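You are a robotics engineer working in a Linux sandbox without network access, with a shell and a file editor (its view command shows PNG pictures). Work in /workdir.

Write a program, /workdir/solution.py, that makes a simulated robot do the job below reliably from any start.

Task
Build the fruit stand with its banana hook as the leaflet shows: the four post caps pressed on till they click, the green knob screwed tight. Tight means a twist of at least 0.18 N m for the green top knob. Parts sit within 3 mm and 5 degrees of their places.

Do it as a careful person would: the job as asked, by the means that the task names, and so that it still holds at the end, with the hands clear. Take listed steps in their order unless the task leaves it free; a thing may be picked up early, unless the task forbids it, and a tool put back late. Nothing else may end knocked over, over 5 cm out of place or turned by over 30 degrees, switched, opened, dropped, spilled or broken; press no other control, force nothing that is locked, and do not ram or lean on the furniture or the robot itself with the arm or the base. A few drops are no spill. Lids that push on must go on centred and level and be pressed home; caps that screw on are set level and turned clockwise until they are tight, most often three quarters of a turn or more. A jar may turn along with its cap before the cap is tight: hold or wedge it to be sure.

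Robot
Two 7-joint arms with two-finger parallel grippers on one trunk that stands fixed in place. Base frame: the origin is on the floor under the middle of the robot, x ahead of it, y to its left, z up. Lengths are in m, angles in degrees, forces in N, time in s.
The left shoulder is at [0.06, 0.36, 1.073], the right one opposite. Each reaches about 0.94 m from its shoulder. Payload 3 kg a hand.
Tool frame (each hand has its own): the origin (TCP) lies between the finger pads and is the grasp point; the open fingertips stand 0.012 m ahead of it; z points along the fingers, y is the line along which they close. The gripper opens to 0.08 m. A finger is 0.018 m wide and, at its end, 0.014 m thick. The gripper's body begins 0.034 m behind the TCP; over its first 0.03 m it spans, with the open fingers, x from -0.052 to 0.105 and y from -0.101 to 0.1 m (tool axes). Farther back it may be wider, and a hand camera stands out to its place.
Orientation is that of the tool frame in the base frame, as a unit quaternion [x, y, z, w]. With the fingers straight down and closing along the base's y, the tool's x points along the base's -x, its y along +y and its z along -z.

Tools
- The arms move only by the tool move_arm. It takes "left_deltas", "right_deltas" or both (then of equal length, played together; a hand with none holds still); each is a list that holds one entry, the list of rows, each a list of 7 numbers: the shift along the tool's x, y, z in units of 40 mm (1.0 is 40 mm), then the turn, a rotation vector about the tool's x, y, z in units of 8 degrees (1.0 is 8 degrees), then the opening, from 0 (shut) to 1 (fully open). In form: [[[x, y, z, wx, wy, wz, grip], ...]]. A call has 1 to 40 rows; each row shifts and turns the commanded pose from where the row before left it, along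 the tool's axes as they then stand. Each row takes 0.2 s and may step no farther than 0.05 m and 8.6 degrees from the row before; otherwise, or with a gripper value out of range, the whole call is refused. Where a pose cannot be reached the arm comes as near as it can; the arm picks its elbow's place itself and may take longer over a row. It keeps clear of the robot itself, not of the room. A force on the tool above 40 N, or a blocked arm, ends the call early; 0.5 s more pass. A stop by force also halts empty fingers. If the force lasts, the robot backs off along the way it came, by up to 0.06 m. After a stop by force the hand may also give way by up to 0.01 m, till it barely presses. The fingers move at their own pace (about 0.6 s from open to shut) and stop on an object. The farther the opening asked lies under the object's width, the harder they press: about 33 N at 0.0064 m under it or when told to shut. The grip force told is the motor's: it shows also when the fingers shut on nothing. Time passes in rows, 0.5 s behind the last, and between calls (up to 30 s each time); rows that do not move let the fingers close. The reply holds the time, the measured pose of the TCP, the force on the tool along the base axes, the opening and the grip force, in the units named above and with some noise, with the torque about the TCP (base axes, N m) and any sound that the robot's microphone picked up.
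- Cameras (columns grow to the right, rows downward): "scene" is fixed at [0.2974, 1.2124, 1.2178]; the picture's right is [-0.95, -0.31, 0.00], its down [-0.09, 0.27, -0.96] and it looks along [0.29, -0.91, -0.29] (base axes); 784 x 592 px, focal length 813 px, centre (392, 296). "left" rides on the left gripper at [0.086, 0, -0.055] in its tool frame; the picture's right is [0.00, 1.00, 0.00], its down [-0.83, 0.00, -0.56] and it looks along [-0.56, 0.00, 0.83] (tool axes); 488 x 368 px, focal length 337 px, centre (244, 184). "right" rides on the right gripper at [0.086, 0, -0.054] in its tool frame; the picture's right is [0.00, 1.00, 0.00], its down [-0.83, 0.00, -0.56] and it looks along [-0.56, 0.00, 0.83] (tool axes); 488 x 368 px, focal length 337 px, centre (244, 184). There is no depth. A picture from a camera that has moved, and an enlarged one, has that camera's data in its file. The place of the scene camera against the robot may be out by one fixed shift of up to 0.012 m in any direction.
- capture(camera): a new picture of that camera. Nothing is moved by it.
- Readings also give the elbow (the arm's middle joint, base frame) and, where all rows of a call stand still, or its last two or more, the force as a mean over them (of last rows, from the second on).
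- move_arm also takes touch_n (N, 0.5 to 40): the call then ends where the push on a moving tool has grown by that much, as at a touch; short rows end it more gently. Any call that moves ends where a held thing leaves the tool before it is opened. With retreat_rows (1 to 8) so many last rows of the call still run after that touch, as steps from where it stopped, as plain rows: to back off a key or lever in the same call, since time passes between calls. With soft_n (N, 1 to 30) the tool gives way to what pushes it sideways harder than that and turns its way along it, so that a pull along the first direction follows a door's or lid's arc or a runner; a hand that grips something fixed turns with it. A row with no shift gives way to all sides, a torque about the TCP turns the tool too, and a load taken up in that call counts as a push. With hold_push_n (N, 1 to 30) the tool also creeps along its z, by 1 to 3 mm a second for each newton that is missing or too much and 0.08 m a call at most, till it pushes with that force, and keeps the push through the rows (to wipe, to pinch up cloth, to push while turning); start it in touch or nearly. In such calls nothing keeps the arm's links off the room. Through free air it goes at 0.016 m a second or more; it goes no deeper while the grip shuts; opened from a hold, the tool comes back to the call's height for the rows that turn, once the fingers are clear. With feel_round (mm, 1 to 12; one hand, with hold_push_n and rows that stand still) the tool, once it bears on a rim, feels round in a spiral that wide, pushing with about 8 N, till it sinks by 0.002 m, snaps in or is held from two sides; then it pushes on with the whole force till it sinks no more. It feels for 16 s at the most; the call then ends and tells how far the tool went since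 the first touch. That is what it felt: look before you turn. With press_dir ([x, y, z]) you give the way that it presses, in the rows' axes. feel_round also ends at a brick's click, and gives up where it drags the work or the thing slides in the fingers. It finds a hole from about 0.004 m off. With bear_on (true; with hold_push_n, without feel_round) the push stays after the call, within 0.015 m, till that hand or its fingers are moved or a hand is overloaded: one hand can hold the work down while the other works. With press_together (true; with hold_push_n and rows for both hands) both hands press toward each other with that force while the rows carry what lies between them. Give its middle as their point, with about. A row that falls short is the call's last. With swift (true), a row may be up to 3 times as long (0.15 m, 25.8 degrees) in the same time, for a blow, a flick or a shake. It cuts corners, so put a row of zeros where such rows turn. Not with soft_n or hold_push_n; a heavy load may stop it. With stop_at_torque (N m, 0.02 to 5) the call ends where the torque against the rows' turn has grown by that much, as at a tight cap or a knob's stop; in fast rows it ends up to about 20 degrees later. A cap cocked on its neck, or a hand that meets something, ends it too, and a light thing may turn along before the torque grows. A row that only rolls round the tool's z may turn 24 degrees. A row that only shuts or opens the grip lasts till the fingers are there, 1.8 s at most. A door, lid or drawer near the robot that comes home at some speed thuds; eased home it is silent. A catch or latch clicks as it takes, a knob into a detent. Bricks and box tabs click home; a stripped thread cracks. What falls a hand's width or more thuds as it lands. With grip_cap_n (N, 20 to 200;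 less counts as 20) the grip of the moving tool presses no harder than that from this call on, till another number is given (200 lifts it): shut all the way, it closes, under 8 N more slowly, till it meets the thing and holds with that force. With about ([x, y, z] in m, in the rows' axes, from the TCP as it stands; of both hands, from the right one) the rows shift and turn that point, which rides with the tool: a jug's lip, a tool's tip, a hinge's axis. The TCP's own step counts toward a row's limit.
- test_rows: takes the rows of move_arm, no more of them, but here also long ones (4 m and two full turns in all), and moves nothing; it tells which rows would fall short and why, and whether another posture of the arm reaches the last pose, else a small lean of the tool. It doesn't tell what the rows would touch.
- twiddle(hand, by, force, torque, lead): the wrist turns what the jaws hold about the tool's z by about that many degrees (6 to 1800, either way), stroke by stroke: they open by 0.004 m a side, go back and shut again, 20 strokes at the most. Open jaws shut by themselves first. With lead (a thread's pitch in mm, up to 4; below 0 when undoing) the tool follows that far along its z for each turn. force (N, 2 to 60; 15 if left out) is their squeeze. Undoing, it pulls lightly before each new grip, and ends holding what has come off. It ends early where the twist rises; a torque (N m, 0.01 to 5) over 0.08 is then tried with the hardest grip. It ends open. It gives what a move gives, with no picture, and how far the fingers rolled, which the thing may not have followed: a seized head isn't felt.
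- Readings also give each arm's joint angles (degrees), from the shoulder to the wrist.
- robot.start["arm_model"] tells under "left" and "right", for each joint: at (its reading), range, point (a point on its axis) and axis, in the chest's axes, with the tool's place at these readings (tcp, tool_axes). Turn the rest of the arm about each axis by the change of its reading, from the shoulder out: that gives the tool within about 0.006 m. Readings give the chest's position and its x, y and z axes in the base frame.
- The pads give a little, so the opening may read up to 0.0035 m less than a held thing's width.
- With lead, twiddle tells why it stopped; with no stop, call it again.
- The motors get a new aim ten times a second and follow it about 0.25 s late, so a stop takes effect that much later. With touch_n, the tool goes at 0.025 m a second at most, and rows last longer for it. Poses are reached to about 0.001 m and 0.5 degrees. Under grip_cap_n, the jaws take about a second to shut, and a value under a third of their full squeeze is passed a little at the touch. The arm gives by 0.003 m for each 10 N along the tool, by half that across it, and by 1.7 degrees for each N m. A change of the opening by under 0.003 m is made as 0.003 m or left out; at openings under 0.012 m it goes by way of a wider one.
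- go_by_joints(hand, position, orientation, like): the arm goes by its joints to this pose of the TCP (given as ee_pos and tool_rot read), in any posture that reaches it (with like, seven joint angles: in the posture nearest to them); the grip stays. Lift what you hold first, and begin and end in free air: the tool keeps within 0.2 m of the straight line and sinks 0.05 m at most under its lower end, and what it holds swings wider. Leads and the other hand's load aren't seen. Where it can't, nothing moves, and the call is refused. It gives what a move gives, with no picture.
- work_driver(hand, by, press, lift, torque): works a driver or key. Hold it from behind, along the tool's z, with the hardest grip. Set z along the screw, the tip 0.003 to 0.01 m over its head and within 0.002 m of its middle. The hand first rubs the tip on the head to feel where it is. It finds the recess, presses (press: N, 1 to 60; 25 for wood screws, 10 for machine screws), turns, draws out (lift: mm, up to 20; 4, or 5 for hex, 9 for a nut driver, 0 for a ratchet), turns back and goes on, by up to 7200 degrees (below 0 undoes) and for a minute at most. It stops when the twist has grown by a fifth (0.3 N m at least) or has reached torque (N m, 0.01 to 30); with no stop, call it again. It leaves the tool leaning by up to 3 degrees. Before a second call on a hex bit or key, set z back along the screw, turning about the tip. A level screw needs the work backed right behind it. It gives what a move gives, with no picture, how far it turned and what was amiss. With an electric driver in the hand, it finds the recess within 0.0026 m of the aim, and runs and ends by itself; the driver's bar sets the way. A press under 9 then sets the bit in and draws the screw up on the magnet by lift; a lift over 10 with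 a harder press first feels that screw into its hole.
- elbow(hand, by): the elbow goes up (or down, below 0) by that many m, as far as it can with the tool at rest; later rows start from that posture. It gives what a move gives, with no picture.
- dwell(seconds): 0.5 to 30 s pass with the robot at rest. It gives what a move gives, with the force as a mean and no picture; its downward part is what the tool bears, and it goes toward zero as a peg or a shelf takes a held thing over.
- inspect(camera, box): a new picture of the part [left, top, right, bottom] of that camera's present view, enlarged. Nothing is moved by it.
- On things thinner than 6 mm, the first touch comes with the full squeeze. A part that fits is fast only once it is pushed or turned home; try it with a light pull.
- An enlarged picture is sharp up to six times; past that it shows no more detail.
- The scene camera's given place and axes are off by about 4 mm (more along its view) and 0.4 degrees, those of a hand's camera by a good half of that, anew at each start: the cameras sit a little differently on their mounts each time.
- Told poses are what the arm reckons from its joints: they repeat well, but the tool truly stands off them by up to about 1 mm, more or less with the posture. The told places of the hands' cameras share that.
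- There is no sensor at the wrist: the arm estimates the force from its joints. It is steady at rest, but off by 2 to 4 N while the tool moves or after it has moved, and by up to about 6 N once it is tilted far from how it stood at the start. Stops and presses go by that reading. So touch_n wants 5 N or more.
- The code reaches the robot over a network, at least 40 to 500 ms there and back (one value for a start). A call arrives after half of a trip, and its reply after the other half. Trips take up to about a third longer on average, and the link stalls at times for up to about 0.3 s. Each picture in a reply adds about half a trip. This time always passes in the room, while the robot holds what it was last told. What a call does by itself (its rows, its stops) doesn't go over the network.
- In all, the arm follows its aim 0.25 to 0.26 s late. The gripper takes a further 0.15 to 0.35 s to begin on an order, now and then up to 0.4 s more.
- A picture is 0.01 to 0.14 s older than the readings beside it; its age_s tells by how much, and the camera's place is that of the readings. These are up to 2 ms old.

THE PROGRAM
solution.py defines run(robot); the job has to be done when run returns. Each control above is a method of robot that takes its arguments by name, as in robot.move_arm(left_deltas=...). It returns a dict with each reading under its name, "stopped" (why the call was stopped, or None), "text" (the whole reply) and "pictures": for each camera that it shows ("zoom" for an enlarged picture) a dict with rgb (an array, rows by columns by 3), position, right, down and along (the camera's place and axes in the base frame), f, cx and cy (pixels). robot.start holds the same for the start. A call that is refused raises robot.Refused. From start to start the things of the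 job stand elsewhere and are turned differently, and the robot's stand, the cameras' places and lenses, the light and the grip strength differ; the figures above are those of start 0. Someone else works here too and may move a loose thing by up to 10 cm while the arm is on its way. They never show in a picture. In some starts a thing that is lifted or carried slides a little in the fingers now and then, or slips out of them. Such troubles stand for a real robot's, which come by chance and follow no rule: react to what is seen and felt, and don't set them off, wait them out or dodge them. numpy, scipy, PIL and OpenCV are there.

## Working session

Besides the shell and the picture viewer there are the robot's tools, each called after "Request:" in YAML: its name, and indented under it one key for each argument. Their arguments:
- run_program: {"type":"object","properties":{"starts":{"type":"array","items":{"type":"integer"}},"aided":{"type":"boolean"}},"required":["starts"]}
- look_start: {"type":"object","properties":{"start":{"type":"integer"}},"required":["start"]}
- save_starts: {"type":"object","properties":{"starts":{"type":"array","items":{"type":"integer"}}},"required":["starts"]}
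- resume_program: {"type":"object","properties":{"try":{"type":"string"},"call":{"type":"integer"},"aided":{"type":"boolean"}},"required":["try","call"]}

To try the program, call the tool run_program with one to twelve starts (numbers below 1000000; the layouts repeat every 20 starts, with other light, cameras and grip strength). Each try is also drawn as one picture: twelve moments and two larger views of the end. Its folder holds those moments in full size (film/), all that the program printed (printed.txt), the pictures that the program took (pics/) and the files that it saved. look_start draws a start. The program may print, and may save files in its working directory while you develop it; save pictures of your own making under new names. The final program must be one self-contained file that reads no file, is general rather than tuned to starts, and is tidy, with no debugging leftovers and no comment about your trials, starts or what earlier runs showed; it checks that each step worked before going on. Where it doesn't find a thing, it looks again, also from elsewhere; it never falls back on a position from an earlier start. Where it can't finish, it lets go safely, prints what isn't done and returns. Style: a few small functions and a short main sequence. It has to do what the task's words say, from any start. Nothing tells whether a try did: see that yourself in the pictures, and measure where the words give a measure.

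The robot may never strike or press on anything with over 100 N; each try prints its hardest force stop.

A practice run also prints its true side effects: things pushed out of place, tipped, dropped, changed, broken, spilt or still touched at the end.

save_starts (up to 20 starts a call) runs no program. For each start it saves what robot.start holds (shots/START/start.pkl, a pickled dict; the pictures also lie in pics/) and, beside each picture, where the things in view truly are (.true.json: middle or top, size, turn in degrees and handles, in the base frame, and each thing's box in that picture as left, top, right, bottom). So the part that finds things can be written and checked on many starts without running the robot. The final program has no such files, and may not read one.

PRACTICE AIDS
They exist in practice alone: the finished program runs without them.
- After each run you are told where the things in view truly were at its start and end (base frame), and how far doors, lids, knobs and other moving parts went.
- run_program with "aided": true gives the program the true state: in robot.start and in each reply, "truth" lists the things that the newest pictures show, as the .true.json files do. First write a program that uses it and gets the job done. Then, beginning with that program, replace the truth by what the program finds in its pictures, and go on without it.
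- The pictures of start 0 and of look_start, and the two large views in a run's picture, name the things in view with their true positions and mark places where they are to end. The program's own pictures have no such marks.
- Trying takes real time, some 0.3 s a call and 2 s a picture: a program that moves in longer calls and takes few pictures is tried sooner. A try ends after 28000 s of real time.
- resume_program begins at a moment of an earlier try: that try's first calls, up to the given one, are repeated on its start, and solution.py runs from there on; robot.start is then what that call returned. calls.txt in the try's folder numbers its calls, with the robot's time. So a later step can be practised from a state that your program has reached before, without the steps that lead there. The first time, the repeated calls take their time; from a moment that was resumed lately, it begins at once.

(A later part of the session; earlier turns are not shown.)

```bash
cd /workdir/dev; cat steps.py; cat main.py
```

```text
# ---------------------------------------------------------------- taking a part

CANTS = [pose(turn=(angle, 0, 0)) for angle in sorted(range(-12, 13), key=abs)]


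@dataclass
class Seat:
    """Where a part belongs, how far it travels in its guide to get there, and what fastens it."""
    kind: Kind
    pose: Callable
    depth: float
    fasten: Callable


class Grasp(NamedTuple):
    cost: float
    arm: Arm
    part: Thing
    hold: np.ndarray           # the tool in the part's frame
    width: float
    cant: np.ndarray = pose()  # a small sideways lean while taking it, for reach


def drawback(bench, arm, T, opening, lift, *excepted):
    """What speaks against working with the tool at this pose; infinite where it can't be done."""
    hand, strain = arm.hand(T, opening), arm.strain(T)
    if strain == np.inf or not arm.reaches(up(lift) @ T) or headroom(hand, bench.floor) < 0.5:
        return np.inf
    room = clearance(hand, bench.obstacles(*excepted), 12)
    balks = sum(norm((T - other)[:3, 3]) < 8 for other in bench.balked)
    cost = (12 - room) ** 2 / 8 + 25 * max(0.5 - room, 0) + strain + 30 * balks
    return cost if room > -1.2 else np.inf


def fit_for_seat(bench, arm, seat, hold):
    """The cost of building a part in with this hold, and the turn of the part that goes with it."""
    ahead, _, below = apply(inv(hold), corners_of(seat.kind.body)[1::2]).T
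    cost = 25 * any(86 - ahead < 0.17 * (below + 55))   # the hand's camera would miss the near end
    spare = [part for part in bench.loose if part.kind is seat.kind]
    turns = seat.kind.turns if hold[2, 2] < -0.96 else ()
    poses = {turn: seat.pose() @ pose(yaw=turn) @ hold for turn in turns}
    return min(((cost + drawback(bench, arm, T, seat.kind.width + 5, seat.depth + 4, *spare), turn)
                for turn, T in poses.items()), default=(np.inf, 0))


@functools.cache
def holds_on(kind):
    """Poses of the tool on an upright part, each with a cost, the best first."""
    choices = itertools.product(enumerate(kind.grip_x), enumerate(kind.grip_z), (0,) if 180 in kind.turns else (0, 180), kind.leans)
    holds = [(i + 3 * k + abs(angle) / 4 + yaw / 18, pose((x, 0, z + abs(angle) / 8), yaw) @ DOWN @ lean(angle))
             for (i, x), (k, z), yaw, angle in choices]
    return sorted(holds, key=lambda pair: pair[0])


def plan_grasp(bench, seat, parts):
    """The arm, the upright part and the grasp that leave most room, both where it lies and in its seat; or None."""
    kind, best, least = seat.kind, None, 130.0
    for arm, (cost, hold) in itertools.product(bench.arms, holds_on(kind)):
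        if cost < least:
            cost += fit_for_seat(bench, arm, seat, hold)[0]
        for part, turn in itertools.product(parts, kind.turns):
            if cost < least and part.T[2, 2] > 0.9:
                T = part.T @ pose(yaw=turn) @ hold
                cant = next((C for C in CANTS if arm.reaches(T @ C) and arm.reaches(up(45) @ T @ C)), CANTS[0])
                total = cost + 4 * norm(rotvec(cant)) + norm(part.T[:2, 3] - (0, 300 * arm.sign)) / 100
                if total < least:
                    total += drawback(bench, arm, T @ cant, kind.width + 8, 45, part)
                if total < least:
                    best, least = Grasp(total, arm, part, pose(yaw=turn) @ hold, kind.width, cant), total
    return best


def look_over(bench, arm, part):
    """Measure a loose part again from close above it."""
    seen, share, *_ = refit([bench.look(arm)], part.kind, part.T, bench.obstacles(part), spread=0.5)
    dbg('look_over', part.kind.name, (inv(part.T) @ seen.T)[:3, 3], rotvec(inv(part.T) @ seen.T), round(share, 2))
    if share < 0.55:
        raise Setback(f"the {part.kind.name} is not where it was")
    return seen.T


def grab(bench, grasp):
    """Go to a part, see that it is there and shut the fingers on it; returns the arm."""
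    _, arm, part, hold, width, cant = grasp
    dbg('plan', part.kind.name, arm.side, part.T[:3, 3], 'hold', hold[:3, 3], hold[:3, 2], 'cant', rotvec(cant)[0], 'head', arm.heading(part.T @ hold).round(), 'cost', round(grasp.cost, 1))
    bench.in_work, arm.opening = part, 80.0
    bench.balked.append(part.T @ hold)
    bench.travel(arm, arm.within_reach(up(60) @ part.T @ hold @ cant @ up(-40)))
    part.T = look_over(bench, arm, part)
    goal = part.T @ hold @ cant
    arm.go(goal @ up(-40), step=15, touch_n=10)
    look_over(bench, arm, part)
    openings = (width + spare for spare in (20, 17, 14, 11, 8))
    arm.grip(next((wide for wide in openings if clearance(arm.hand(goal, wide), bench.obstacles(part)) > 2), width + 4.5))
    if arm.go(goal, step=5, touch_n=10):
        raise Setback(f"the fingers met something over the {part.kind.name}")
    arm.pinch(part, hold, width)
    bench.balked.pop()
    return arm


def take(bench, grasp):
    """Pick a part up and lift it; returns the arm."""
    arm = grab(bench, grasp)
    arm.go(up(45) @ arm.aim, step=8)
    arm.check_hold()
    return arm


def let_go(bench, arm):
    part, arm.held = arm.held, None
    arm.grip(arm.span + 2 * np.clip(clearance(arm.hand(), bench.obstacles(part)) - 2, 2.5, 8))
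    arm.go(arm.aim @ up(-35), step=8)
    arm.opening = 80.0
    arm.go(arm.within_reach(up(60) @ arm.aim))


# ---------------------------------------------------------------- setting a part right that lies badly

@functools.cache
def any_holds(kind, leans):
    """Grasps on all sides of a part: cost, the side's frame, the tool's pose and the width, the best first."""
    part = Thing(kind.shape, pose())
    holds = [(0, pose(), pose(yaw=turn) @ holds_on(kind)[0][1], kind.width) for turn in kind.turns if kind is MAST]
    choices = itertools.product(kind.sides, range(-96, 97, 12), enumerate((2, 5, 7, 9.2, 11)), leans)
    for (side, size), x, (k, back), angle in choices:
        if abs(x) <= size[0] / 2 - 7 and size[1] < 72 and back < size[2] + 2:
            z = 0 if kind.round else max(size[2] / 2 - 10, 0)
            hold = side @ pose((x, 0, z)) @ DOWN @ lean(angle) @ up(-back)
            slant = np.degrees(np.arccos(np.clip(-hold[2, 2], -1, 1)))
            cost = slant if kind.round else abs(x + 36 * (not kind.axial)) / 4 + abs(angle) / 2
            if kind.round or clearance(Thing(hand_shape(round(size[1] + 8)), hold), [part], 4) > 3:
                holds.append((cost + 2 * k, side, hold, size[1]))
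    return sorted(holds, key=lambda option: option[0])


def next_holds(kind, first):
    """The grasps by which the other hand can take over from this one, a quarter roll nearer to the part's top."""
    for cost, _, hold, width in any_holds(kind, (0,)):
        if abs(hold[:3, 1] @ first[:3, 1]) < 0.1 and -hold[2, 2] > -first[2, 2] + 0.5:
            if clearance(Thing(hand_shape(round(min(width + 20, 80))), hold), [Thing(hand_shape(40), first)], 10) > 6:
                yield cost, hold, width


def eased(kind, side, hold):
    """The grasp as it will be once a round part, let go at a slant, has settled with this side up."""
    middle, angles = kind.body.mean(0), sorted(range(-24, 25, 2), key=abs) if kind.round else (0,)
    holds = (pose(middle, turn=angle * hold[:3, 1]) @ pose(-middle) @ hold for angle in angles)
    return min(holds, key=lambda other: max(side[:3, 2] @ other[:3, 2], -0.92))


def dead_end(kind, hold):
    """The cost of a grasp with which the part can neither be set upright nor be handed over for that."""
    hold = eased(kind, pose(), hold)
    upright = hold[2, 2] < -0.7 and apply(hold, hand_shape(40).points)[:, 2].min() > -7
    return 0 if upright or (not kind.round and any(next_holds(kind, hold))) else 80


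def plan_any_grasp(bench, part, T, leans=None):
    """The best way to get hold of a part at this pose, however it lies; or None.

    A part that lies canted is taken either square to its faces, or with level fingers, which right it."""
    best, least = None, 340.0
    leans = leans or ((0, 25, -25, 45, -45, 57, -57) if part.kind.round else (0, 15, -15, 30, -30))
    for (price, side, hold, width), arm in itertools.product(any_holds(part.kind, leans), bench.arms):
        roll = np.degrees(np.arctan2((T @ hold)[2, 1], -(T @ hold)[2, 2]))
        for angle in (0, roll)[:1 + (abs(roll) > 10)] if (T @ side)[2, 2] > 0.68 else ():
            cant, cost = pose(turn=(angle, 0, 0)), price + abs(roll) / 3 + abs(angle) / 3 + norm(T[:2, 3] - (0, 300 * arm.sign)) / 100
            if cost < least:
                cost += drawback(bench, arm, T @ hold @ cant, width + 8 + abs(angle) / 4, 45, part)
            if cost < least and (cost := cost + dead_end(part.kind, hold)) < least:
                best, least = Grasp(cost, arm, part, hold, width, cant), cost
    return best


def meeting(giver, taker, hold, height):
    """The least strain with which both hands, leaning toward each other, can hold the part; and its pose for that."""
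    first = inv(giver.in_hand)
    across, upward = unit(hold[:3, 2] - first[:3, 2]) * giver.sign, -unit(hold[:3, 2] + first[:3, 2])
    turn = pose()
    turn[:3, :3] = np.cross(across, upward), across, upward
    poses = {roll: pose((645, 50, height), turn=(roll, 0, 0)) @ turn @ pose(-(first + hold)[:3, 3] / 2) for roll in range(-21, 22, 7)}
    options = ((abs(roll) / 7 + giver.strain(T @ first) + taker.strain(T @ hold), T) for roll, T in poses.items())
    return min(options, key=lambda option: option[0])


def plan_hand_over(bench, giver, seat):
    """The other hand's grasp on the held part; or None."""
    part, taker, best, least = giver.held, bench.other(giver), None, np.inf
    for cost, hold, width in next_holds(part.kind, inv(giver.in_hand)):
        if cost < least:
            cost += min(fit_for_seat(bench, taker, seat, hold)[0], 60) + dead_end(part.kind, hold)
        if cost < least and (cost := cost + meeting(giver, taker, hold, 960)[0]) < least:
            best, least = Grasp(cost, taker, part, hold, width), cost
    return best


def hand_over(bench, giver, grasp):
    """Pass the held part to the other hand; returns that arm."""
    _, taker, part, hold, width, _ = grasp
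    for strain, T in (meeting(giver, taker, hold, height) for height in range(900, 1100, 20)):
        solids = Thing(part.shape, T), giver.hand(T @ inv(giver.in_hand)), taker.hand(T @ hold)
        if strain < np.inf and min(clearance(solid, bench.obstacles(part)) for solid in solids) > 25:
            break
    else:
        raise Setback("there is no room to hand over")
    dbg('hand_over', part.kind.name, giver.side, 'hold', hold[:3, 3], hold[:3, 2], 'from', inv(giver.in_hand)[:3, 3], round(grasp.cost, 1), 'strain', round(strain, 1), (T @ hold)[:3, 3], np.round(giver.posture(T @ inv(giver.in_hand))), np.round(taker.posture(T @ hold)))
    bench.travel(giver, T @ inv(giver.in_hand))
    taker.opening = 80.0
    bench.travel(taker, part.T @ hold @ up(-70))
    giver.read(taker.reply)
    giver.check_hold()
    for reach in (8, 3):
        free = freedom([part], (3, 1.5, 3), (1, 3, 1), giver.T)
        match, = fit([bench.look(taker), bench.look(giver)], [part], [free], [], reach)
    dbg('  seen', (giver.in_hand @ inv(part.T) @ giver.T)[:3, 3], rotvec(giver.in_hand @ inv(part.T) @ giver.T), round(match.share, 2))
    goal, taker.opening = part.T @ hold, min(width + 20, 80)
    if taker.go(goal @ up(-30), step=10, touch_n=10) or taker.go(goal, step=5, touch_n=10):
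        raise Setback(f"the {taker.side} hand met something on its way to the {part.kind.name}")
    taker.pinch(part, hold, width)
    giver.held = None
    giver.grip(giver.span + 20)
    giver.go(giver.aim @ up(-70), step=10)
    giver.opening = 80.0
    bench.stand_by(giver)
    return taker


def free_places(bench, arm):
    """Cost, pose and grasp for each way to lay the held part on a bare patch, as nearly upright as can be."""
    part = arm.held
    bare = (relief(bench.floor, bench.obstacles(part)) <= bench.floor) & (bench.floor > 0) & (GRID[..., 1] > WALL + 130)
    free = CELL * cv2.distanceTransform(np.uint8(bare), cv2.DIST_L2, 3)
    spots = np.dstack([GRID, bench.floor])[::6, ::6].reshape(-1, 3)
    for (side, size), yaw in itertools.product(part.kind.sides, ROUND):
        T, hold = pose((0, 0, size[2] / 2), yaw) @ inv(side), eased(part.kind, side, inv(arm.in_hand))
        if side[:3, 2] @ hold[:3, 2] < -0.68:
            under = cells(apply(T, part.shape.points[::4]) + spots[:, None])
            margin, even = free[under].min(1), np.all(bench.floor[under] == spots[:, 2:], 1)
            costs = 60 * (1 - T[2, 2]) + 15 * T[0, 2] + 1.5 * np.maximum(35 - margin, 0)
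            costs += norm(spots - (680, 300 * arm.sign, MAT), axis=1) / 20
            good = even & (margin > 12) & (costs < 150) & (arm.sign * spots[:, 1] > -100)
            yield from ((cost, pose(spot) @ T, hold) for cost, spot in zip(costs[good], spots[good]))


def put_down(bench, arm):
    """Lay the held part down where there is room."""
    part, best, least = arm.held, None, np.inf
    for cost, T, hold in sorted(free_places(bench, arm), key=lambda place: place[0]):
        if cost < least and (cost := cost + drawback(bench, arm, up(8) @ T @ hold, arm.span + 8, 45, part)) < least:
            best, goal, least = T, T @ hold, cost
    if best is None:
        raise Setback(f"there is no room to put the {part.kind.name} down")
    dbg('put_down', part.kind.name, arm.side, best[:3, 3], best[:3, 0], best[:3, 2], round(least, 1))
    bench.travel(arm, up(25) @ goal)
    arm.check_hold()
    arm.go(up(-1.5) @ goal, step=3, touch_n=6)
    let_go(bench, arm)
    part.T = best
    if part.kind.round and not bench.track_down(part, []):
        raise Setback(f"the {part.kind.name} is not where it was put")


def drag_shifts(bench, part):
    """The shifts that bring a part to where it can be gripped, the best first."""
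    heights, options = relief(bench.floor, bench.obstacles(part)), []
    for yaw in range(0, 360, 45):
        way = (level(upper_side(part)) @ pose(yaw=yaw))[:3, 0]
        for length in range(5, 125, 5):
            moved = Thing(part.shape, pose(length * way) @ part.T, part.kind)
            if headroom(moved, heights) < min(headroom(part, heights), 0) - 2.5 or moved.middle[0] < TABLE_EDGE + 30:
                break
            if length in (15, 30, 55, 85, 120) and (grasp := plan_any_grasp(bench, part, moved.T, (0, 30, -30))):
                options.append((grasp.cost + length / 4, length * way))
    return [shift for _, shift in sorted(options, key=lambda pair: pair[0])]


def plan_drag(bench, part):
    """A shift for the part, and an arm and a pose of its shut fingers on the part's top that leave room for it."""
    side, size = max(((part.T @ S, size) for S, size in part.kind.sides), key=lambda pair: pair[0][2, 2])
    things, arms = bench.obstacles(part), sorted(bench.arms, key=lambda arm: norm(arm.shoulder - part.middle))
    for shift in drag_shifts(bench, part):
        for x, angle, arm, yaw in itertools.product((0, 0.2, -0.2, 0.35, -0.35), (0, 25, -25), arms, QUARTERS):
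< truncated lines 286-352 >
...[thing for thing in {*stand, part} if thing.kind in (MAST, HOOK_ARM, KNOB) and thing is not arm.held]
    socket = bench.base.T @ pose((SOCKET_X, 0, (PLATE + SOCKET_TOP) / 2))
    for reach in (10,) * bool(upper and not arm.held) + (reach, 2):
        if arm.held:
            own = freedom([part], (2, 0.1, 2), (0.5 * (part.kind is MAST), 1.5 * (not part.kind.round), 0.2), arm.T)
        else:
            own = freedom([part], (min(reach, 3), min(reach, 3), 1), (0, 1, 1))
        freedoms = [own, freedom(stand, (reach / 2, reach / 2, 0), (0, 0, reach / 4), bench.base.T),
                    freedom(views[:1], 0.7, 0.1), freedom(views[1:], 1.0, 0.15), freedom(upper, 0.3, (1.5, 1.5, 0.15), socket),
                    *(freedom([thing], thing.kind.play[:3], thing.kind.play[3:]) for thing in stand if any(thing.kind.play))]
        own, base, *_ = fit(views, [part, *stand], freedoms, bench.obstacles(part, *stand), reach)
    dbg('   base share', round(base.share, 2)) if base.share < 0.7 else 0
    if base.share < 0.25:
        raise Setback("the stand is not where it was")
    return own.share


def find_in_hand(bench, arm, views, share):
    """Catch up with a part that has slid or turned between the fingers; returns whether it has."""
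    part, tries = arm.held, []
    for sink, angle in itertools.product((0, 7), (0,) if part.kind.round else (0, 4, -4, 8, -8, 13, -13)):
        guess = Thing(part.shape, arm.T @ pose((0, 0, sink)) @ lean(angle) @ arm.in_hand, part.kind)
        for reach in (6, 3):
            free = freedom([guess], (4, 0.1, 4), (0, 3 * (not part.kind.round), 0.2), arm.T)
            match, = fit(views, [guess], [free], bench.obstacles(part), reach)
        tries.append((match.share, guess.T))
    best, T = max(tries, key=lambda pair: pair[0])
    dbg('in_hand', (inv(part.T) @ T)[:3, 3], rotvec(inv(part.T) @ T), round(share, 2), round(best, 2))
    if best > max(share + 0.2, 0.6):
        part.T = T
    return part.T is T


def measure(bench, arm, part, reach, jolted=False):
    """Look at the part and the stand with both hands; returns how well the part fits."""
    around = apply(part.T, part.shape.corners)
    around = np.vstack([around + (25, 25, 10), around - (25, 25, 30)])
    views = [bench.look(arm), bench.look(bench.other(arm), around)]
    before = part.T, bench.base.T  # dbg(
    share = fit_work(bench, arm, part, views, reach)
    if arm.held and (jolted or share < 0.55) and find_in_hand(bench, arm, views, share):
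        share = fit_work(bench, arm, part, views, 2.5)
    dbg('measure', part.kind.name, 'part', (inv(before[0]) @ part.T)[:3, 3], rotvec(inv(before[0]) @ part.T), 'base', (inv(before[1]) @ bench.base.T)[:3, 3], rotvec(inv(before[1]) @ bench.base.T)[2:], 'share', round(share, 2), 'cam', (inv(arm.T) @ views[0].T - arm.mount)[:3, 3])
    if arm.held:
        arm.in_hand = inv(arm.T) @ part.T
        arm.mount = pose((0, 0.7 * (inv(arm.T) @ views[0].T - arm.mount)[1, 3], 0)) @ arm.mount
    return share


def over(arm, seat, height):
    """The tool's pose that puts the held part at this height over its seat."""
    return up(height) @ seat.pose() @ inv(arm.in_hand)


def above(part, seat):
    return (part.T - seat.pose())[2, 3]


def line_up(bench, arm, seat):
    """Bring the held part straight over its guide, by sight."""
    part = arm.held
    for _ in range(4):
        arm.go(over(arm, seat, seat.depth + 4), step=4)
        arm.check_hold()
        measure(bench, arm, part, 2.5)
        dbg('  lined', (inv(seat.pose()) @ part.T)[:3, 3], rotvec(inv(seat.pose()) @ part.T), 'aim', round(offsets(part.shape, arm.aim @ arm.in_hand, seat.pose())[0], 2))
        if offsets(part.shape, arm.aim @ arm.in_hand, seat.pose())[0] < 0.8:
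            return


def set_in(bench, arm, seat):
    """Lower the held part into its guide till it rests; after a miss, keep away from the end that caught, and circle."""
    part, entry, aside = arm.held, max(seat.depth - 8, -0.5), np.zeros(3)
    for circle in (0, 0.7, 1.2):
        line_up(bench, arm, seat)
        heights = np.linspace(seat.depth + 2, entry, 19 if circle else 7)
        way = [pose(aside + (circle * np.cos(k), circle * np.sin(k), 0)) @ over(arm, seat, z) for k, z in enumerate(heights)]
        measure(bench, arm, part, 2.5, jolted=arm.follow(way + [pose(aside) @ over(arm, seat, entry)], touch_n=10))
        dbg('entered', part.kind.name, offsets(part.shape, part.T, up(entry) @ seat.pose()), arm.reply['stopped'])
        if offsets(part.shape, part.T, up(entry) @ seat.pose())[1] < 2.2:
            arm.go(pose(aside) @ over(arm, seat, -1), step=4, touch_n=10)
            dbg('set_in', part.kind.name, 'above', round(above(part, seat), 2), arm.reply['stopped'])
            if above(part, seat) < 2:
                return
        aside = -np.clip(50 * part.T[2, 0], -1, 1) * seat.pose()[:3, 0]
        arm.go(up(seat.depth + 9 - above(part, seat)) @ arm.aim, step=5)
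    raise Setback(f"the {part.kind.name} does not go in")


def press_on(bench, arm, seat):
    """Set the held cap on its peg and press it till it clicks."""
    part = arm.held
    for _ in range(3):
        line_up(bench, arm, seat)
        arm.go(over(arm, seat, -1), step=1, touch_n=14)
        dbg('press_on touch', round(above(part, seat), 2), arm.reply['stopped'])
        for _ in range(5):
            if arm.clicked or above(part, seat) > 3:
                break
            arm.go(up(-2) @ arm.aim, step=1)
            dbg('press_on more', round(above(part, seat), 2), arm.reply[arm.side + '_wrist_force'], arm.clicked)
        if arm.clicked:
            arm.go(over(arm, seat, -1), step=2)
            return
        arm.go(over(arm, seat, seat.depth + 4), step=5)
    raise Setback(f"the {part.kind.name} does not click on")


def screw_on(bench, arm, seat):
    """Set the held knob on the stud and turn it till it is down and tight."""
    line_up(bench, arm, seat)
    arm.go(over(arm, seat, 0), step=1, touch_n=6)
    thread = above(arm.held, seat)
    dbg('screw_on touch', round(thread, 2), arm.reply['stopped'])
    if thread > seat.depth - 2:
        raise Setback("the knob does not go over the stud")
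    for torque in (0.3, 0.3, 0.3, 0.3, 0.3, 0.24):
        stopped = arm.twiddle(by=1080, torque=torque, lead=PITCH)
        thread -= PITCH * arm.reply["fingers rolled"] / 360
        dbg('twiddle', round(thread, 2), round(above(arm.held, seat), 2), arm.reply['fingers rolled'], arm.reply['strokes'], stopped, arm.reply.get('heard'))
        if stopped and "torque asked" in stopped and thread < 3:
            return
    raise Failure("the knob does not come tight")


def free_hands(bench):
    """Open and raise the hands that carry nothing."""
    for arm in bench.arms:
        if arm.held and not arm.holds(arm.span):
            arm.held = None
        if not arm.held and arm.opening < 80:
            arm.grip(max(arm.width + 6, arm.opening))
            arm.go(arm.within_reach(arm.aim @ up(-50)), step=10)
            arm.opening = 80.0


def insist(step):
    """Make a step look at everything anew and try again after a setback; each second time with a new grasp."""
    def tries(bench, *goal):
        for attempt in range(6):
            try:
                if attempt:
                    free_hands(bench)
                    bench.survey()
                if bench.holder and attempt % 2 == 0:
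                    put_down(bench, bench.holder)
                return step(bench, *goal)
            except Setback as setback:
                dbg('SETBACK', setback)
                trouble = str(setback).split(";")[0]
                print(f"Setback: {trouble}.")
        raise Failure(f"after six tries, {trouble}")
    return tries


@insist
def survey(bench):
    bench.survey()


@insist
def build_in(bench, seat):
    """Take a part, bring it over its seat, fasten it there and see that it sits."""
    if bench.holder and fit_for_seat(bench, bench.holder, seat, inv(bench.holder.in_hand))[0] == np.inf:
        put_down(bench, bench.holder)
    arm = bench.holder or fetch(bench, seat)
    part = arm.held
    arm.in_hand = arm.in_hand @ pose(yaw=-fit_for_seat(bench, arm, seat, inv(arm.in_hand))[1])
    bench.stand_by(bench.other(arm), seat.pose()[:3, 3])
    bench.travel(arm, arm.within_reach(over(arm, seat, seat.depth + 25)))
    arm.check_hold()
    measure(bench, arm, part, 4)
    seat.fasten(bench, arm, seat)
    let_go(bench, arm)
    if seat.fasten is set_in and not (measure(bench, arm, part, 3) > 0.45 and sits(part, seat)):
        raise Setback(f"the {part.kind.name} does not sit right")
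    dbg('placed', part.kind.name, (inv(seat.pose()) @ part.T)[:3, 3], rotvec(inv(seat.pose()) @ part.T))
    part.T = seat.pose()
    bench.loose.remove(part)
    bench.stand.append(part)


@insist
def set_upright(bench):
    """The hook arm's weight tips the mast within its socket: rock it back by the knob, and ease it upright."""
    knob, = bench.built(KNOB)
    holds = [pose((0, 0, KNOB.grip_z[0]), yaw) @ DOWN @ lean(angle) for yaw in range(0, 360, 15) for angle in range(-55, 56, 5)]
    grasps = (Grasp(drawback(bench, arm, knob.T @ hold, 50, 45, knob) + 40 * (1 + hold[2, 2]), arm, knob, hold, KNOB.width)
              for arm in bench.arms for hold in holds)
    grasp = min(grasps, key=lambda grasp: grasp.cost)
    if grasp.cost == np.inf:
        raise Failure("the mast is out of reach and is left leaning")
    bench.stand_by(bench.other(grasp.arm))
    arm = grab(bench, grasp)

    def way_to(x):
        return (bench.base.T @ pose((SOCKET_X + x, 0, 0)) - knob.T)[:3, 3] * (1, 1, 0)

    for x in (MAST_PLAY, -1):
        arm.go(pose(way_to(x)) @ arm.aim, step=1.5, touch_n=8)
        dbg('rocked', way_to(0), arm.reply[arm.side + '_wrist_force'], arm.reply['stopped'])
    let_go(bench, arm)
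    knob.T = look_over(bench, arm, knob)
    dbg('upright', way_to(0))
    if norm(way_to(0)) > 4:
        raise Setback("the mast leans")


# ---------------------------------------------------------------- moving the stand

def take_posts(bench, arms):
    """Grip the near posts, or the caps on them."""
    height, width = (POST_TOP + CAP.grip_z[0], CAP.width) if bench.built(CAP) else (POST_TOP - 14, 26)
    holds = [pose((-85.3, 112.4 * arm.sign, height), -90 * arm.sign) @ DOWN for arm in arms]
    bench.stand_by(arms[1])
    for arm, hold in zip(arms, holds):
        arm.opening = 80.0
        bench.travel(arm, up(110) @ bench.base.T @ hold)
    for rise, step in ((45, 15), (0, 5)):
        see_stand(bench, arms)
        for arm, hold in zip(arms, holds):
            arm.opening = width + 24
            if arm.go(up(rise) @ bench.base.T @ hold, step=step, touch_n=10):
                raise Setback("the fingers met something over a post")
    for arm in arms:
        arm.opening = 0.0
    move_both(arms, [[arm.aim] for arm in arms])
    if not all(arm.holds(width) for arm in arms):
        raise Setback("the posts are not in the hands")


def leave_posts(bench, arms):
    for arm in arms:
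        arm.opening = arm.width + 24
    move_both(arms, [[arm.aim] for arm in arms])
    for arm in arms:
        arm.go(up(40) @ arm.aim, step=10)
        arm.opening = 80.0
        arm.go(up(70) @ arm.aim)
    see_stand(bench, arms)


@insist
def slide(bench, goal):
    """Slide the stand over the table to this pose, with both hands."""
    take_posts(bench, bench.arms)
    start, motion = bench.base.T, inv(bench.base.T) @ goal
    shares = np.linspace(0, 1, int(norm(motion[:3, 3]) / 6 + abs(yaw_of(motion))) + 2)[1:]
    way = [start @ pose(k * motion[:3, 3], k * yaw_of(motion)) @ inv(start) for k in shares]
    move_both(bench.arms, [[step @ arm.aim for step in way] for arm in bench.arms])
    left, right = (arm.T[:2, 3] for arm in bench.arms)
    yaw = np.degrees(np.arctan2(*((left - right) * (-1, 1))))
    bench.move_stand(pose((*(left + right) / 2, TABLE), yaw) @ pose((85.3, 0, 0)))
    leave_posts(bench, bench.arms)
    if offsets(BASE.shape, bench.base.T, goal)[0] > 5:
        raise Setback("the stand did not slide all the way")


def see_stand(bench, arms):
    views = [bench.look(arm) for arm in arms]
    seen, share, *_ = refit(views, BASE, bench.base.T, bench.obstacles(bench.base), spread=0.7)
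    dbg('see_stand', seen.T[:3, 3], yaw_of(seen.T).round(2), (inv(bench.base.T) @ seen.T)[:3, 3], round(share, 2))
    if share < 0.4:
        raise Setback("the stand is not where it was")
    bench.move_stand(seen.T)


# ---------------------------------------------------------------- the job

def on(thing, at, yaw=0):
    """A pose on a thing, which follows the thing."""
    return lambda: thing.T @ pose(at, yaw)


def in_notches(bench, x):
    """The pose of a slat, which follows both bearers."""
    def place():
        left, right = ((inv(bench.base.T) @ bearer.T)[0, 3] for bearer in bench.built(BEARER))
        return bench.base.T @ pose((x + (left + right) / 2, 0, 28), 90 - np.degrees((left - right) / np.ptp(GROOVE_Y)))
    return place


def assemble(bench):
    """The leaflet's steps. The base is drawn within the arms' reach for them, and pushed back at the end."""
    survey(bench)
    base, home = bench.base, bench.base.T
    slide(bench, pose((680, 15, TABLE)))
    for y in GROOVE_Y:
        build_in(bench, Seat(BEARER, on(base, (0, y, 14)), 6, set_in))
    slide(bench, pose((621, 0, TABLE)))
    for x in NOTCH_X:
        build_in(bench, Seat(SLAT, in_notches(bench, x), 7, set_in))
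    for y in (112.4, -112.4):
        build_in(bench, Seat(END_BOARD, on(base, (0, y, PLATE)), POST_TOP - PLATE, set_in))
    for z, x in itertools.product((PLATE, PLATE + 34), (85.3, -85.3)):
        build_in(bench, Seat(LONG_BOARD, on(base, (x, 0, z), 90), POST_TOP - z, set_in))
    for x, y in POSTS:
        build_in(bench, Seat(CAP, on(base, (x, y, POST_TOP)), 8, press_on))
    build_in(bench, Seat(MAST, on(base, (SOCKET_X, 0, PLATE)), SOCKET_TOP - PLATE, set_in))
    mast, = bench.built(MAST)
    build_in(bench, Seat(HOOK_ARM, on(mast, (0, 0, 220), 180), 19.5, set_in))
    build_in(bench, Seat(KNOB, on(mast, (0, 0, 240)), 11, screw_on))
    slide(bench, home)
    set_upright(bench)


def withdraw(bench):
    """Lay down what is still held, and take both hands clear of the work."""
    free_hands(bench)
    if bench.holder:
        with contextlib.suppress(Setback):
            put_down(bench, bench.holder)
    for arm in bench.arms:
        with contextlib.suppress(Setback):
            bench.stand_by(arm)


def run(robot):
    bench = Bench(robot)
    try:
        assemble(bench)
        print("The fruit stand is built.")
    except (Setback, Failure, robot.Refused) as trouble:
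        dbg('FAILED', trouble)
        left = [f"{kind.name} ({kind.count - len(bench.built(kind))})" for kind in PARTS if len(bench.built(kind)) < kind.count]
        print(f"Stopped: {trouble}. Not built in: {', '.join(left) or 'nothing'}.")
    with contextlib.suppress(robot.Refused):
        withdraw(bench)
```

```bash
cd /workdir/dev; sed -n 284,354p steps.py; cat arm.py; cat m1.py | sed -n 1,68p | diff - main.py
```

```text
    for shift in drag_shifts(bench, part):
        for x, angle, arm, yaw in itertools.product((0, 0.2, -0.2, 0.35, -0.35), (0, 25, -25), arms, QUARTERS):
            T = level(side @ pose((x * size[0], 0, size[2] / 2))) @ pose(yaw=yaw) @ DOWN @ lean(angle) @ up(-14 - abs(angle) / 6)
            way = [pose(k * shift) @ T for k in np.linspace(0, 1, 9)]
            if all(arm.reaches(P) and clearance(arm.hand(up(-2) @ P, 0), things, 5) > 4 for P in way):
                return shift, arm, T
    raise Setback(f"the {part.kind.name} can't be got at")


def drag(bench, part):
    """Move a part that the fingers can't get round, with the fingertips pressed on its top."""
    shift, arm, T = plan_drag(bench, part)
    dbg('drag', part.kind.name, arm.side, part.middle, 'by', shift, 'at', T[:3, 3], T[:3, 2])
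    bench.in_work = part
    bench.stand_by(bench.other(arm))
    bench.travel(arm, arm.within_reach(up(30) @ T))
    arm.grip(0)
    arm.go(up(-8) @ T, step=4, touch_n=6)
    arm.go(up(-2.5) @ arm.aim, step=2)
    arm.go(pose(shift) @ arm.aim, step=4, touch_n=25)
    arm.go(arm.within_reach(up(50) @ arm.aim), step=10)
    arm.opening, part.T = 80.0, pose(shift) @ part.T
    if not bench.track_down(part, []):
        raise Setback(f"the {part.kind.name} is not where it was")


def fetch(bench, seat):
    """Get a part into a hand, so held that it can be built in; returns the arm. Parts that lie astray come first."""
    for _ in range(6):
        parts = [part for part in bench.loose if part.kind is seat.kind]
        if not parts or any(part.kind is seat.kind for part in bench.lost):
            raise Setback(f"the {seat.kind.name} is not to be found")
        parts = [part for part in parts if part.T[2, 2] < 0.995 or abs(part.T[2, 3] - MAT) > 3] or parts
        if grasp := plan_grasp(bench, seat, parts):
            bench.stand_by(bench.other(grasp.arm), seat.pose()[:3, 3])
            return take(bench, grasp)
        grasps = list(filter(None, (plan_any_grasp(bench, part, part.T) for part in parts)))
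        if not grasps:
            drag(bench, parts[0])
            continue
        grasp = min(grasps, key=lambda grasp: grasp.cost)
        bench.stand_by(bench.other(grasp.arm))
        arm = take(bench, grasp)
        while not seat.kind.round and (grasp := plan_hand_over(bench, arm, seat)):
            arm = hand_over(bench, arm, grasp)
        if not seat.kind.round and fit_for_seat(bench, arm, seat, inv(arm.in_hand))[0] < 25:
            return arm
        put_down(bench, arm)
    raise Setback(f"the {seat.kind.name} can't be set right")


# ---------------------------------------------------------------- putting it in

def sits(part, seat):
    off = inv(seat.pose()) @ part.T
    turn = min(norm(rotvec(off @ pose(yaw=turn))) for turn in part.kind.turns)
    return norm(off[:2, 3]) < 5 and abs(off[2, 3]) < 2.5 and turn < 5


def offsets(shape, A, B):
    """How far the shape's corners at pose A stand off those at pose B: sideways, and in height."""
    apart = apply(A, shape.corners) - apply(B, shape.corners)
    return norm(apart[:, :2], axis=1).max(), abs(apart[:, 2]).max()


def fit_work(bench, arm, part, views, reach):
    """Fit the part, the stand and the cameras to the views; returns how well the part fits."""
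    stand = [thing for thing in bench.stand if thing is not part]
    upper = [thing for thing in {*stand, part} if thing.kind in (MAST, HOOK_ARM, KNOB) and thing is not arm.held]
    socket = bench.base.T @ pose((SOCKET_X, 0, (PLATE + SOCKET_TOP) / 2))
    for reach in (10,) * bool(upper and not arm.held) + (reach, 2):


# ---------------------------------------------------------------- the arms

DOWN = pose(turn=(0, 180, 0))
REACH = 714.0


class Setback(Exception):
    """A step did not work, and may be tried again."""


class Failure(Exception):
    """A step did not work, and trying again would not help."""


class Arm:
    def __init__(self, robot, side):
        self.robot, self.side, self.sign = robot, side, 1 if side == "left" else -1
        self.shoulder = np.array((60, 360 * self.sign, 1073))
        self.opening, self.held, self.in_hand, self.span = 80.0, None, None, 0.0
        self.read(robot.start)
        self.aim = self.T
        self.picture = robot.start["pictures"][side]
        self.mount = inv(self.T) @ camera_pose(self.picture)
        self.white = white_of(self.picture)

    def read(self, reply):
        self.reply = reply
        self.T = pose(1000 * np.asarray(reply[self.side + "_ee_pos"]))
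        self.T[:3, :3] = Rotation.from_quat(reply[self.side + "_tool_rot"]).as_matrix()
        self.width = 1000 * reply[self.side + "_grip_width"]
        if self.held:
            self.held.T = self.T @ self.in_hand

    def hand(self, T=None, opening=None):
        return Thing(hand_shape(round(self.width if opening is None else opening)), self.T if T is None else T)

    def heading(self, T):
        """The tool's yaw, counted within the turn that this wrist can make."""
        return (yaw_of(T @ DOWN) + 70 * self.sign + 180) % 360 - 180 - 70 * self.sign

    def posture(self, T):
        """With the elbow up: the wrist's distance from the shoulder, its bend, and its roll from the middle of its range."""
        arm = apply(T, (0, 0, -207)) - self.shoulder
        along = arm @ T[:3, 2]
        wrist = np.hypot(norm(arm - along * T[:3, 2]) - 88, along)
        ahead = unit(arm)
        below = unit(ahead[2] * ahead - (0, 0, 1))
        pitch = np.radians(np.interp(wrist, (300, 600, 720), (64, 41, 18)))
        x, y, _ = (np.cos(pitch) * ahead + np.sin(pitch) * below) @ T[:3, :3]
        bend = np.arcsin((np.cos(pitch) * below - np.sin(pitch) * ahead) @ T[:3, 2] * 0.999)
        return wrist, np.degrees(bend), (np.degrees(np.arctan2(-self.sign * y, -x)) + 225) % 360 - 180

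    def reaches(self, T):
        """Whether the arm can take this pose, clear of the wall and the other arm; a hard roll swings its elbow out."""
        wrist, _, roll = self.posture(T)
        sides = apply(T, [(0, 0, 0), (0, 0, -207)])[:, 1]
        clear = min(sides) > WALL + 112 + 2.5 * max(-roll - 95, 0) and min(self.sign * sides) > -200
        return clear and 290 < wrist < REACH and abs(roll) < 150 and abs(self.heading(T) + 70 * self.sign) < 165

    def strain(self, T):
        """How awkward this pose is for the wrist; infinite where the arm can't take it."""
        _, bend, roll = self.posture(T)
        if bend < -10 or not self.reaches(T):
            return np.inf
        return ((self.heading(T) + 70 * self.sign) / 80) ** 2 + 0.3 * max(abs(roll) - 125, 0) + 2 * max(10 - bend, 0)

    def within_reach(self, T):
        """This pose, leaned toward the shoulder as far as the reach asks."""
        axis = unit(np.cross((0, 0, -1), T[:3, 3] - self.shoulder))
        leaned = (pose(T[:3, 3], turn=angle * axis) @ pose(-T[:3, 3]) @ T for angle in range(31))
        return next(filter(self.reaches, leaned), T)

    def blend(self, A, B, shift, turn):
        """The pose with these shares of the shift and of the turn from A to B."""
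        yaws = self.heading(A), self.heading(B)
        a, b = (rotvec(pose(yaw=-yaw) @ T @ DOWN) for yaw, T in zip(yaws, (A, B)))
        return pose(A[:3, 3] + shift * (B - A)[:3, 3], yaws[0] + turn * (yaws[1] - yaws[0]), a + turn * (b - a)) @ DOWN

    def path(self, *corners, step=35.0):
        """Poses a row apart on the straight lines between these corners."""
        poses = []
        for A, B in zip(corners, corners[1:]):
            angle = abs(self.heading(B) - self.heading(A)) + np.degrees(norm(B[:3, 2] - A[:3, 2]))
            n = int(np.ceil(max(norm((B - A)[:3, 3]) / step, angle / 8) - 1e-3))
            poses += [self.blend(A, B, k / n, k / n) for k in range(1, n + 1)]
        return poses

    def rows(self, poses):
        steps = [inv(A) @ B for A, B in zip([self.aim, *poses], poses)]
        return [[*map(float, D[:3, 3] / 40), *map(float, rotvec(D) / 8), float(self.opening / 80)] for D in steps]

    def arrive(self, reply, aim):
        """Take in a reply, and keep track of the commanded pose, from which the next rows count.

        Returns why the arm stopped early, or None."""
        self.read(reply)
        lag = inv(aim) @ self.T
        far = norm(lag[:3, 3]) > 3.5 or norm(rotvec(lag)) > 1.2
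        share = 1 if reply["stopped"] or far else 0.2
        dbg('   lag', lag[:3, 3], rotvec(lag)) if norm(lag[:3, 3]) > 1.2 or norm(rotvec(lag)) > 0.6 else 0
        self.aim = aim @ pose(share * lag[:3, 3], turn=share * rotvec(lag))
        return reply["stopped"] or ("out of reach" if far and "out of reach" in reply["text"] else None)

    def follow(self, poses, **options):
        """Run through the poses, by as many rows as it takes; returns why the arm stopped early, or None."""
        while poses:
            poses = self.path(self.aim, poses[0], step=45)[:-1] + poses
            some, poses = poses[:40], poses[40:]
            if stopped := self.arrive(self.robot.move_arm(**{self.side + "_deltas": [self.rows(some)]}, **options), some[-1]):
                return stopped

    def go(self, *goals, step=35.0, **options):
        return self.follow(self.path(self.aim, *goals, step=step) + [goals[-1]], **options)

    def raise_elbow(self):
        """Swing the elbow back up if it has drifted sideways, toward a wall or the other arm."""
        elbow = 1000 * np.asarray(self.reply[self.side + "_elbow"]) - self.shoulder
        if self.sign * elbow[1] > 60 or abs(np.cross(unit(self.T[:3, 3] - self.shoulder), elbow)[2]) > 90:
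            self.arrive(self.robot.elbow(hand=self.side, by=0.15), self.aim)

    def grip(self, opening):
        self.opening = min(opening, 80.0)
        self.follow([self.aim])

    @property
    def clicked(self):
        return "snap" in self.reply.get("heard", "")

    def holds(self, width):
        return self.opening < width and -3.4 < self.width - width < 1.6

    def pinch(self, part, hold, width):
        """Shut the fingers on a part, with the tool at this pose in the part's frame."""
        self.grip(0)
        self.held, self.in_hand, self.span = part, inv(hold), width
        self.check_hold()

    def check_hold(self):
        if not self.holds(self.span):
            raise Setback(f"the {self.held.kind.name} is not in the {self.side} hand")

    def twiddle(self, **options):
        self.read(self.robot.twiddle(hand=self.side, force=40, **options))
        self.aim, self.opening = self.T, self.width
        return self.reply["stopped"]

    def aimed(self, eye, target):
        """The tool's pose that puts its camera at the eye, looking at the target."""
        along = unit(np.subtract(target, eye))
        right = unit(np.cross((0, 0, 1), along))
        camera = pose(eye)
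        camera[:3, :3] = np.transpose([right, np.cross(along, right), along])
        return camera @ inv(self.mount)


def move_both(arms, paths, **options):
    reply = arms[0].robot.move_arm(**{arm.side + "_deltas": [arm.rows(path)] for arm, path in zip(arms, paths)}, **options)
    return any([arm.arrive(reply, path[-1]) for arm, path in zip(arms, paths)])
18,29d17
< def truth(bench, label):
<     seen = {}
<     for cam in ("scene", "left"):
<         r = bench.robot.capture(camera=cam)
<         tr = r.get("truth")
<         tr = tr if isinstance(tr, list) else sum((v if isinstance(v, list) else v.get("things", []) for v in tr.values() if not isinstance(v, float)), [])
<         for t in tr: seen[t["name"]] = t
<     b = seen["bamboo base with posts"]
<     B = pose(np.array(b["centre"]) * 1000, (b["yaw"] + 135) % 90 - 45) @ pose((102.9, 0, 0))
<     print(label, {n[:5]: (apply(inv(B), np.array(t["centre"]) * 1000).round(1).tolist(), t["tilt"]) for n, t in seen.items() if n[:4] in ("mast", "gree", "bana") and t["centre"][2] > 0.88})
< 
< 
30a19
>     """The leaflet's steps. The base is drawn within the arms' reach for them, and pushed back at the end."""
32a22,24
>     slide(bench, pose((680, 15, TABLE)))
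>     for y in GROOVE_Y:
>         build_in(bench, Seat(BEARER, on(base, (0, y, 14)), 6, set_in))
33a26,33
>     for x in NOTCH_X:
>         build_in(bench, Seat(SLAT, in_notches(bench, x), 7, set_in))
>     for y in (112.4, -112.4):
>         build_in(bench, Seat(END_BOARD, on(base, (0, y, PLATE)), POST_TOP - PLATE, set_in))
>     for z, x in itertools.product((PLATE, PLATE + 34), (85.3, -85.3)):
>         build_in(bench, Seat(LONG_BOARD, on(base, (x, 0, z), 90), POST_TOP - z, set_in))
>     for x, y in POSTS:
>         build_in(bench, Seat(CAP, on(base, (x, y, POST_TOP)), 8, press_on))
39d38
<     truth(bench, "home")
41,44d39
<     truth(bench, "upright")
<     withdraw(bench)
<     bench.robot.dwell(seconds=30)
<     truth(bench, "end")
```

```bash
cd /workdir/dev; cat cell.py; cat head.txt; cat build.sh final.sh; cat k.sh
```

```text
# ---------------------------------------------------------------- the bench

class Bench:
    """The robot and all that it knows: the stand as far as it is built, and the loose parts."""

    def __init__(self, robot):
        self.robot = robot
        self.arms = Arm(robot, "left"), Arm(robot, "right")
        self.stand, self.loose, self.lost, self.racks = [], [], [], []
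        self.floor = None      # map of the bare bench's height
        self.in_work = None    # the part that was last reached for
        self.balked = []       # tool poses at which a grasp failed

    @property
    def base(self):
        return self.stand[0]

    @property
    def holder(self):
        return next((arm for arm in self.arms if arm.held), None)

    def other(self, arm):
        return self.arms[arm is self.arms[0]]

    def built(self, kind):
        return [thing for thing in self.stand if thing.kind is kind]

    def missing(self, kind):
        return kind.count - sum(thing.kind is kind for thing in self.stand + self.loose + self.lost)

    def obstacles(self, *excepted):
        return [thing for thing in self.stand + self.loose + self.racks if thing not in excepted]

    def look(self, arm, points=None):
        """A view from this arm's camera, enlarged round the points if there are any."""
        hands = [a.hand() for a in self.arms]
        view = View(arm.picture, arm.T @ arm.mount, arm.white, hands)
        size = np.array(view.image.shape[1::-1])
        uv = np.clip(view.project(points), 0, size) if points is not None else np.array([0 * size, size])
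        half = size * np.clip(np.max(np.ptp(uv, axis=0) / size), 0.2, 1) / 2
        middle = np.clip((uv.min(0) + uv.max(0)) / 2, half, size - half)
        if half[0] > 0.45 * size[0]:
            picture = self.robot.capture(camera=arm.side)["pictures"][arm.side]
        else:
            corners = [int(v) for v in (*(middle - half), *(middle + half))]
            picture = self.robot.inspect(camera=arm.side, box=corners)["pictures"]["zoom"]
        return View(picture, view.T, arm.white, hands)

    def route(self, arm, goal):
        """Poses that lead up and across to a place over the goal, clear of all that is known.

        A load is carried in a bow away from the table's edge, and low while there is room."""
        things = self.obstacles(arm.held) + [self.other(arm).hand()]

        def room(T):
            solids = [arm.hand(T)] + ([Thing(arm.held.shape, T @ arm.in_hand)] if arm.held else [])
            return min(clearance(solid, things) for solid in solids)

        options, inland = [], max(TABLE_EDGE + 120, goal[0, 3])
        for rise, (first, last) in itertools.product((0, 25, 50, 80, 120, 170), ((0, 1), (0.5, 1), (0, 0.5))):
            height = max(arm.T[2, 3], goal[2, 3]) + rise
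            A, B = (up(height - T[2, 3]) @ T for T in (arm.T, goal))
            way = [A, *arm.path(A, arm.blend(A, B, first, 0), arm.blend(A, B, last, 1), B)]
            bows = np.sin(np.linspace(0, np.pi, len(way))) * bool(arm.held) * (norm((B - A)[:2, 3]) > 150)
            way = [arm.within_reach(pose((bow * max(inland - T[0, 3], 0), 0, 0)) @ T) for T, bow in zip(way, bows)]
            options.append((min(map(room, way)), way))
            if options[-1][0] >= 22:
                break
        dbg('route', arm.side, goal[:3, 3], round(arm.heading(goal)), 'room', max(o[0] for o in options), len(options))
        way = max(options, key=lambda option: option[0])[1]
        low = [up(min(arm.T[2, 3] + 15 - T[2, 3], 0)) @ T for T in way[:len(way) // 2] if arm.held]
        low = list(itertools.takewhile(lambda T: arm.reaches(T) and room(T) >= 22, low))
        dbg('  low', arm.held.kind.name, arm.T[:3, 3].round(), len(low), len(way), low[-1][:3, 3].round() if low else '', way[0][2, 3].round()) if arm.held else 0
        way = way[max(len(low) - 1, 0):]
        return arm.path(arm.aim, *low, way[0]) + way[:1] + arm.path(*way)

    def travel(self, arm, goal):
        arm.raise_elbow()
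        way = self.route(arm, goal)
        if stopped := arm.follow(way) or arm.go(goal):
            passed = way[:np.argmin([norm(inv(T) @ arm.T @ up(-200) - up(-200)) for T in way]) + 1]
            arm.follow(passed[:-5:-1])
            raise Setback(f"the {arm.side} arm stopped on its way: {stopped}")

    def stand_by(self, arm, target=(650, 0, 800)):
        """Bring this arm aside, with its camera on the work."""
        goal = arm.aimed((620, 400 * arm.sign, 1080), target)
        if norm((goal - arm.T)[:3, 3]) > 10 or norm(rotvec(inv(goal) @ arm.T)) > 4:
            self.travel(arm, goal)

    def tour(self, shift):
        """Views of the whole bench, three from each free hand."""
        views = {arm: [] for arm in self.arms if not arm.held}
        for arm, own in views.items():
            self.stand_by(self.other(arm))
            for eye, target in (((490, 300), (740, 300)), ((780, 490), (780, 240)), ((550, 170), (720, 0))):
                eye, target = (np.multiply(point, (1, arm.sign)) - (shift, 0) for point in (eye, target))
                self.travel(arm, arm.within_reach(arm.aimed((*eye, 1120 + shift), (*target, MAT))))
                own.append(self.look(arm))
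        self.stand_by(arm)
        return views

    def calibrate(self, views, things):
        """Correct the cameras' mounts, so that all views agree on where the things are."""
        before = {arm: own[0].T for arm, own in views.items()}
        for reach in (4, 2):
            freedoms = [freedom(own, 3, 0.3) for own in views.values()]
            freedoms += [freedom([thing], (3, 3, 0), (0, 0, 2)) for thing in things]
            fit(sum(views.values(), []), things, freedoms, reach=reach)
        for arm, own in views.items():
            arm.mount = arm.mount @ inv(before[arm]) @ own[0].T

    def survey(self):
        """Find the stand and all parts that are not built in yet."""
        for shift in (0, 30):
            views = self.tour(shift)
            every = sum(views.values(), [])
            if not self.stand:
                self.floor = floor_map(every)
            if self.find_stand(every):
                if self.holder:
                    return
                self.follow_loose(every)
                self.find_loose(views)
                if not any(map(self.missing, PARTS)):
                    return
        if not self.stand:
            raise Setback("the base is not to be seen")

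    def find_stand(self, views):
        matches = [refit(views, BASE, base.T, self.obstacles(base)) for base in self.stand[:1]]
        bases = [match.thing for match in matches if match.share > 0.5] or find(views, BASE, 1, [], self.floor)
        if bases:
            self.stand = self.stand or bases
            self.move_stand(bases[0].T)
        return bool(bases)

    def find_loose(self, views):
        """Find the parts not seen so far, as they are laid out; the first ones also calibrate the cameras."""
        first = not self.racks
        for attempt in range(3):
            if first:
                self.calibrate(views, self.stand + self.loose)
            if attempt and not any(map(self.missing, PARTS)):
                break
            for kind in filter(self.missing, PARTS):
                self.loose += find(sum(views.values(), []), kind, self.missing(kind), self.obstacles(), self.floor)
            dbg('survey', self.base.T[:3, 3], 'missing', [k.name for k in PARTS if self.missing(k)])
        if len(self.stand) == 1:
            self.racks = [Thing(RACKS[part.kind], part.T) for part in self.loose if part.kind in RACKS]

    def follow_loose(self, views):
        """See that the loose parts lie where they lay, and track down the others."""
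        for part in sorted(self.loose + self.lost, key=lambda part: part is not self.in_work):
            match = refit(views, part.kind, part.T, self.obstacles(part))
            self.loose, self.lost = ([other for other in parts if other is not part] for parts in (self.loose, self.lost))
            if part is not self.in_work and match.sure:
                part.T = match.thing.T
                self.loose.append(part)
            else:
                dbg('lost', part.kind.name, part.middle, round(match.share, 2), round(match.whole, 2), part is self.in_work)
                self.lost.append(part)
                if self.track_down(part, views):
                    self.loose.append(self.lost.pop())

    def circle(self, part):
        """Close views from three sides of where a part is thought to be."""
        part = rested(part, relief(self.floor, self.obstacles(part)))
        place = np.maximum((*part.middle[:2], apply(part.T, part.shape.corners)[:, 2].max()), (TABLE_EDGE, WALL + 160, TABLE))
        arm, views = self.arms[int(place[1] < 0)], []
        self.stand_by(self.other(arm))
        for yaw in (30, -55, -140):
            goals = (arm.within_reach(up(height) @ pose(place, yaw * arm.sign) @ DOWN) for height in itertools.count(95, 30))
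            self.travel(arm, next(T for T in goals if clearance(arm.hand(T, 80), [part, *self.obstacles()]) > 25))
            views.append(self.look(arm))
        return views

    def track_down(self, part, views):
        """Find a part that may lie anyhow, first in these views and then from close by; returns whether it is found."""
        known, guess, enough = self.obstacles(part), part, 0.7 if part.kind.round else 0.5
        if views:
            seen, share, *_ = search(views, part.kind, part.middle, known, self.floor)
            dbg('search', part.kind.name, 'near', part.middle.round(), '->', seen.middle, seen.T[:3, 0], seen.T[:3, 2], round(share, 2))
            guess = seen if share > 0.4 else part
        for _ in range(3):
            views = self.circle(guess) + views
            seen, share, *_ = search(views, part.kind, guess.middle, known, self.floor)
            dbg('search close', part.kind.name, 'near', guess.middle.round(), '->', seen.middle, seen.T[:3, 0], seen.T[:3, 2], round(share, 2))
            if share > enough and norm((seen.middle - guess.middle)[:2]) < 70:
                part.T = seen.T
                return True
            if share <= enough and guess is part:
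                break
            guess = seen if share > enough else part
        return False

    def move_stand(self, T):
        motion = T @ inv(self.base.T)
        for thing in self.stand:
            thing.T = motion @ thing.T
"""Builds the fruit stand with its banana hook, in the order of its leaflet.

The parts are found by fitting models of their edges to the pictures of the hands' cameras. Each part is lined up over
its seat by sight, lowered by touch and then checked. After a setback the whole bench is looked at anew, and a part
that lies badly is set right by handing it over, laying it down or dragging it free.
"""
# usage: SKIP="2,3" DROPS="{3:.5}" TILT=.5 build.sh [until step]
cd /workdir/dev; cat geo.py shapes.py vis.py search.py arm.py cell.py steps.py ${MAIN:-main.py} hooks.py > ../solution.py
echo "_SKIP = [${SKIP}]" >> ../solution.py
echo "_UNTIL = ${1:-99}" >> ../solution.py
echo "_DROPS = dict(${DROPS})" >> ../solution.py
echo "_TILT = ${TILT:-0}" >> ../solution.py
cd ..; python3 -c "import solution"
# the deliverable: no hooks, no debug lines
cd /workdir/dev; cat head.txt geo.py shapes.py vis.py search.py arm.py cell.py steps.py main.py | grep -v 'dbg(' > ../solution.py
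cd ..; python3 -c "import solution"; python3 -m pyflakes solution.py 2>/dev/null; wc -l solution.py; awk 'length>130' solution.py | cut -c1-200
# k.sh RUN [from to]: key events of recovery
W=${W:-175} sh /workdir/dev/tr.sh "$@" | sed -e 's/np.float64//g; s/\(\.[0-9][0-9]\)[0-9]*/\1/g' | grep -E 'STEP|SETBACK|DROP|search|lost|plan|hand_over|  seen|put_down|drag|FAILED|SKIPPED|placed|left the'
```

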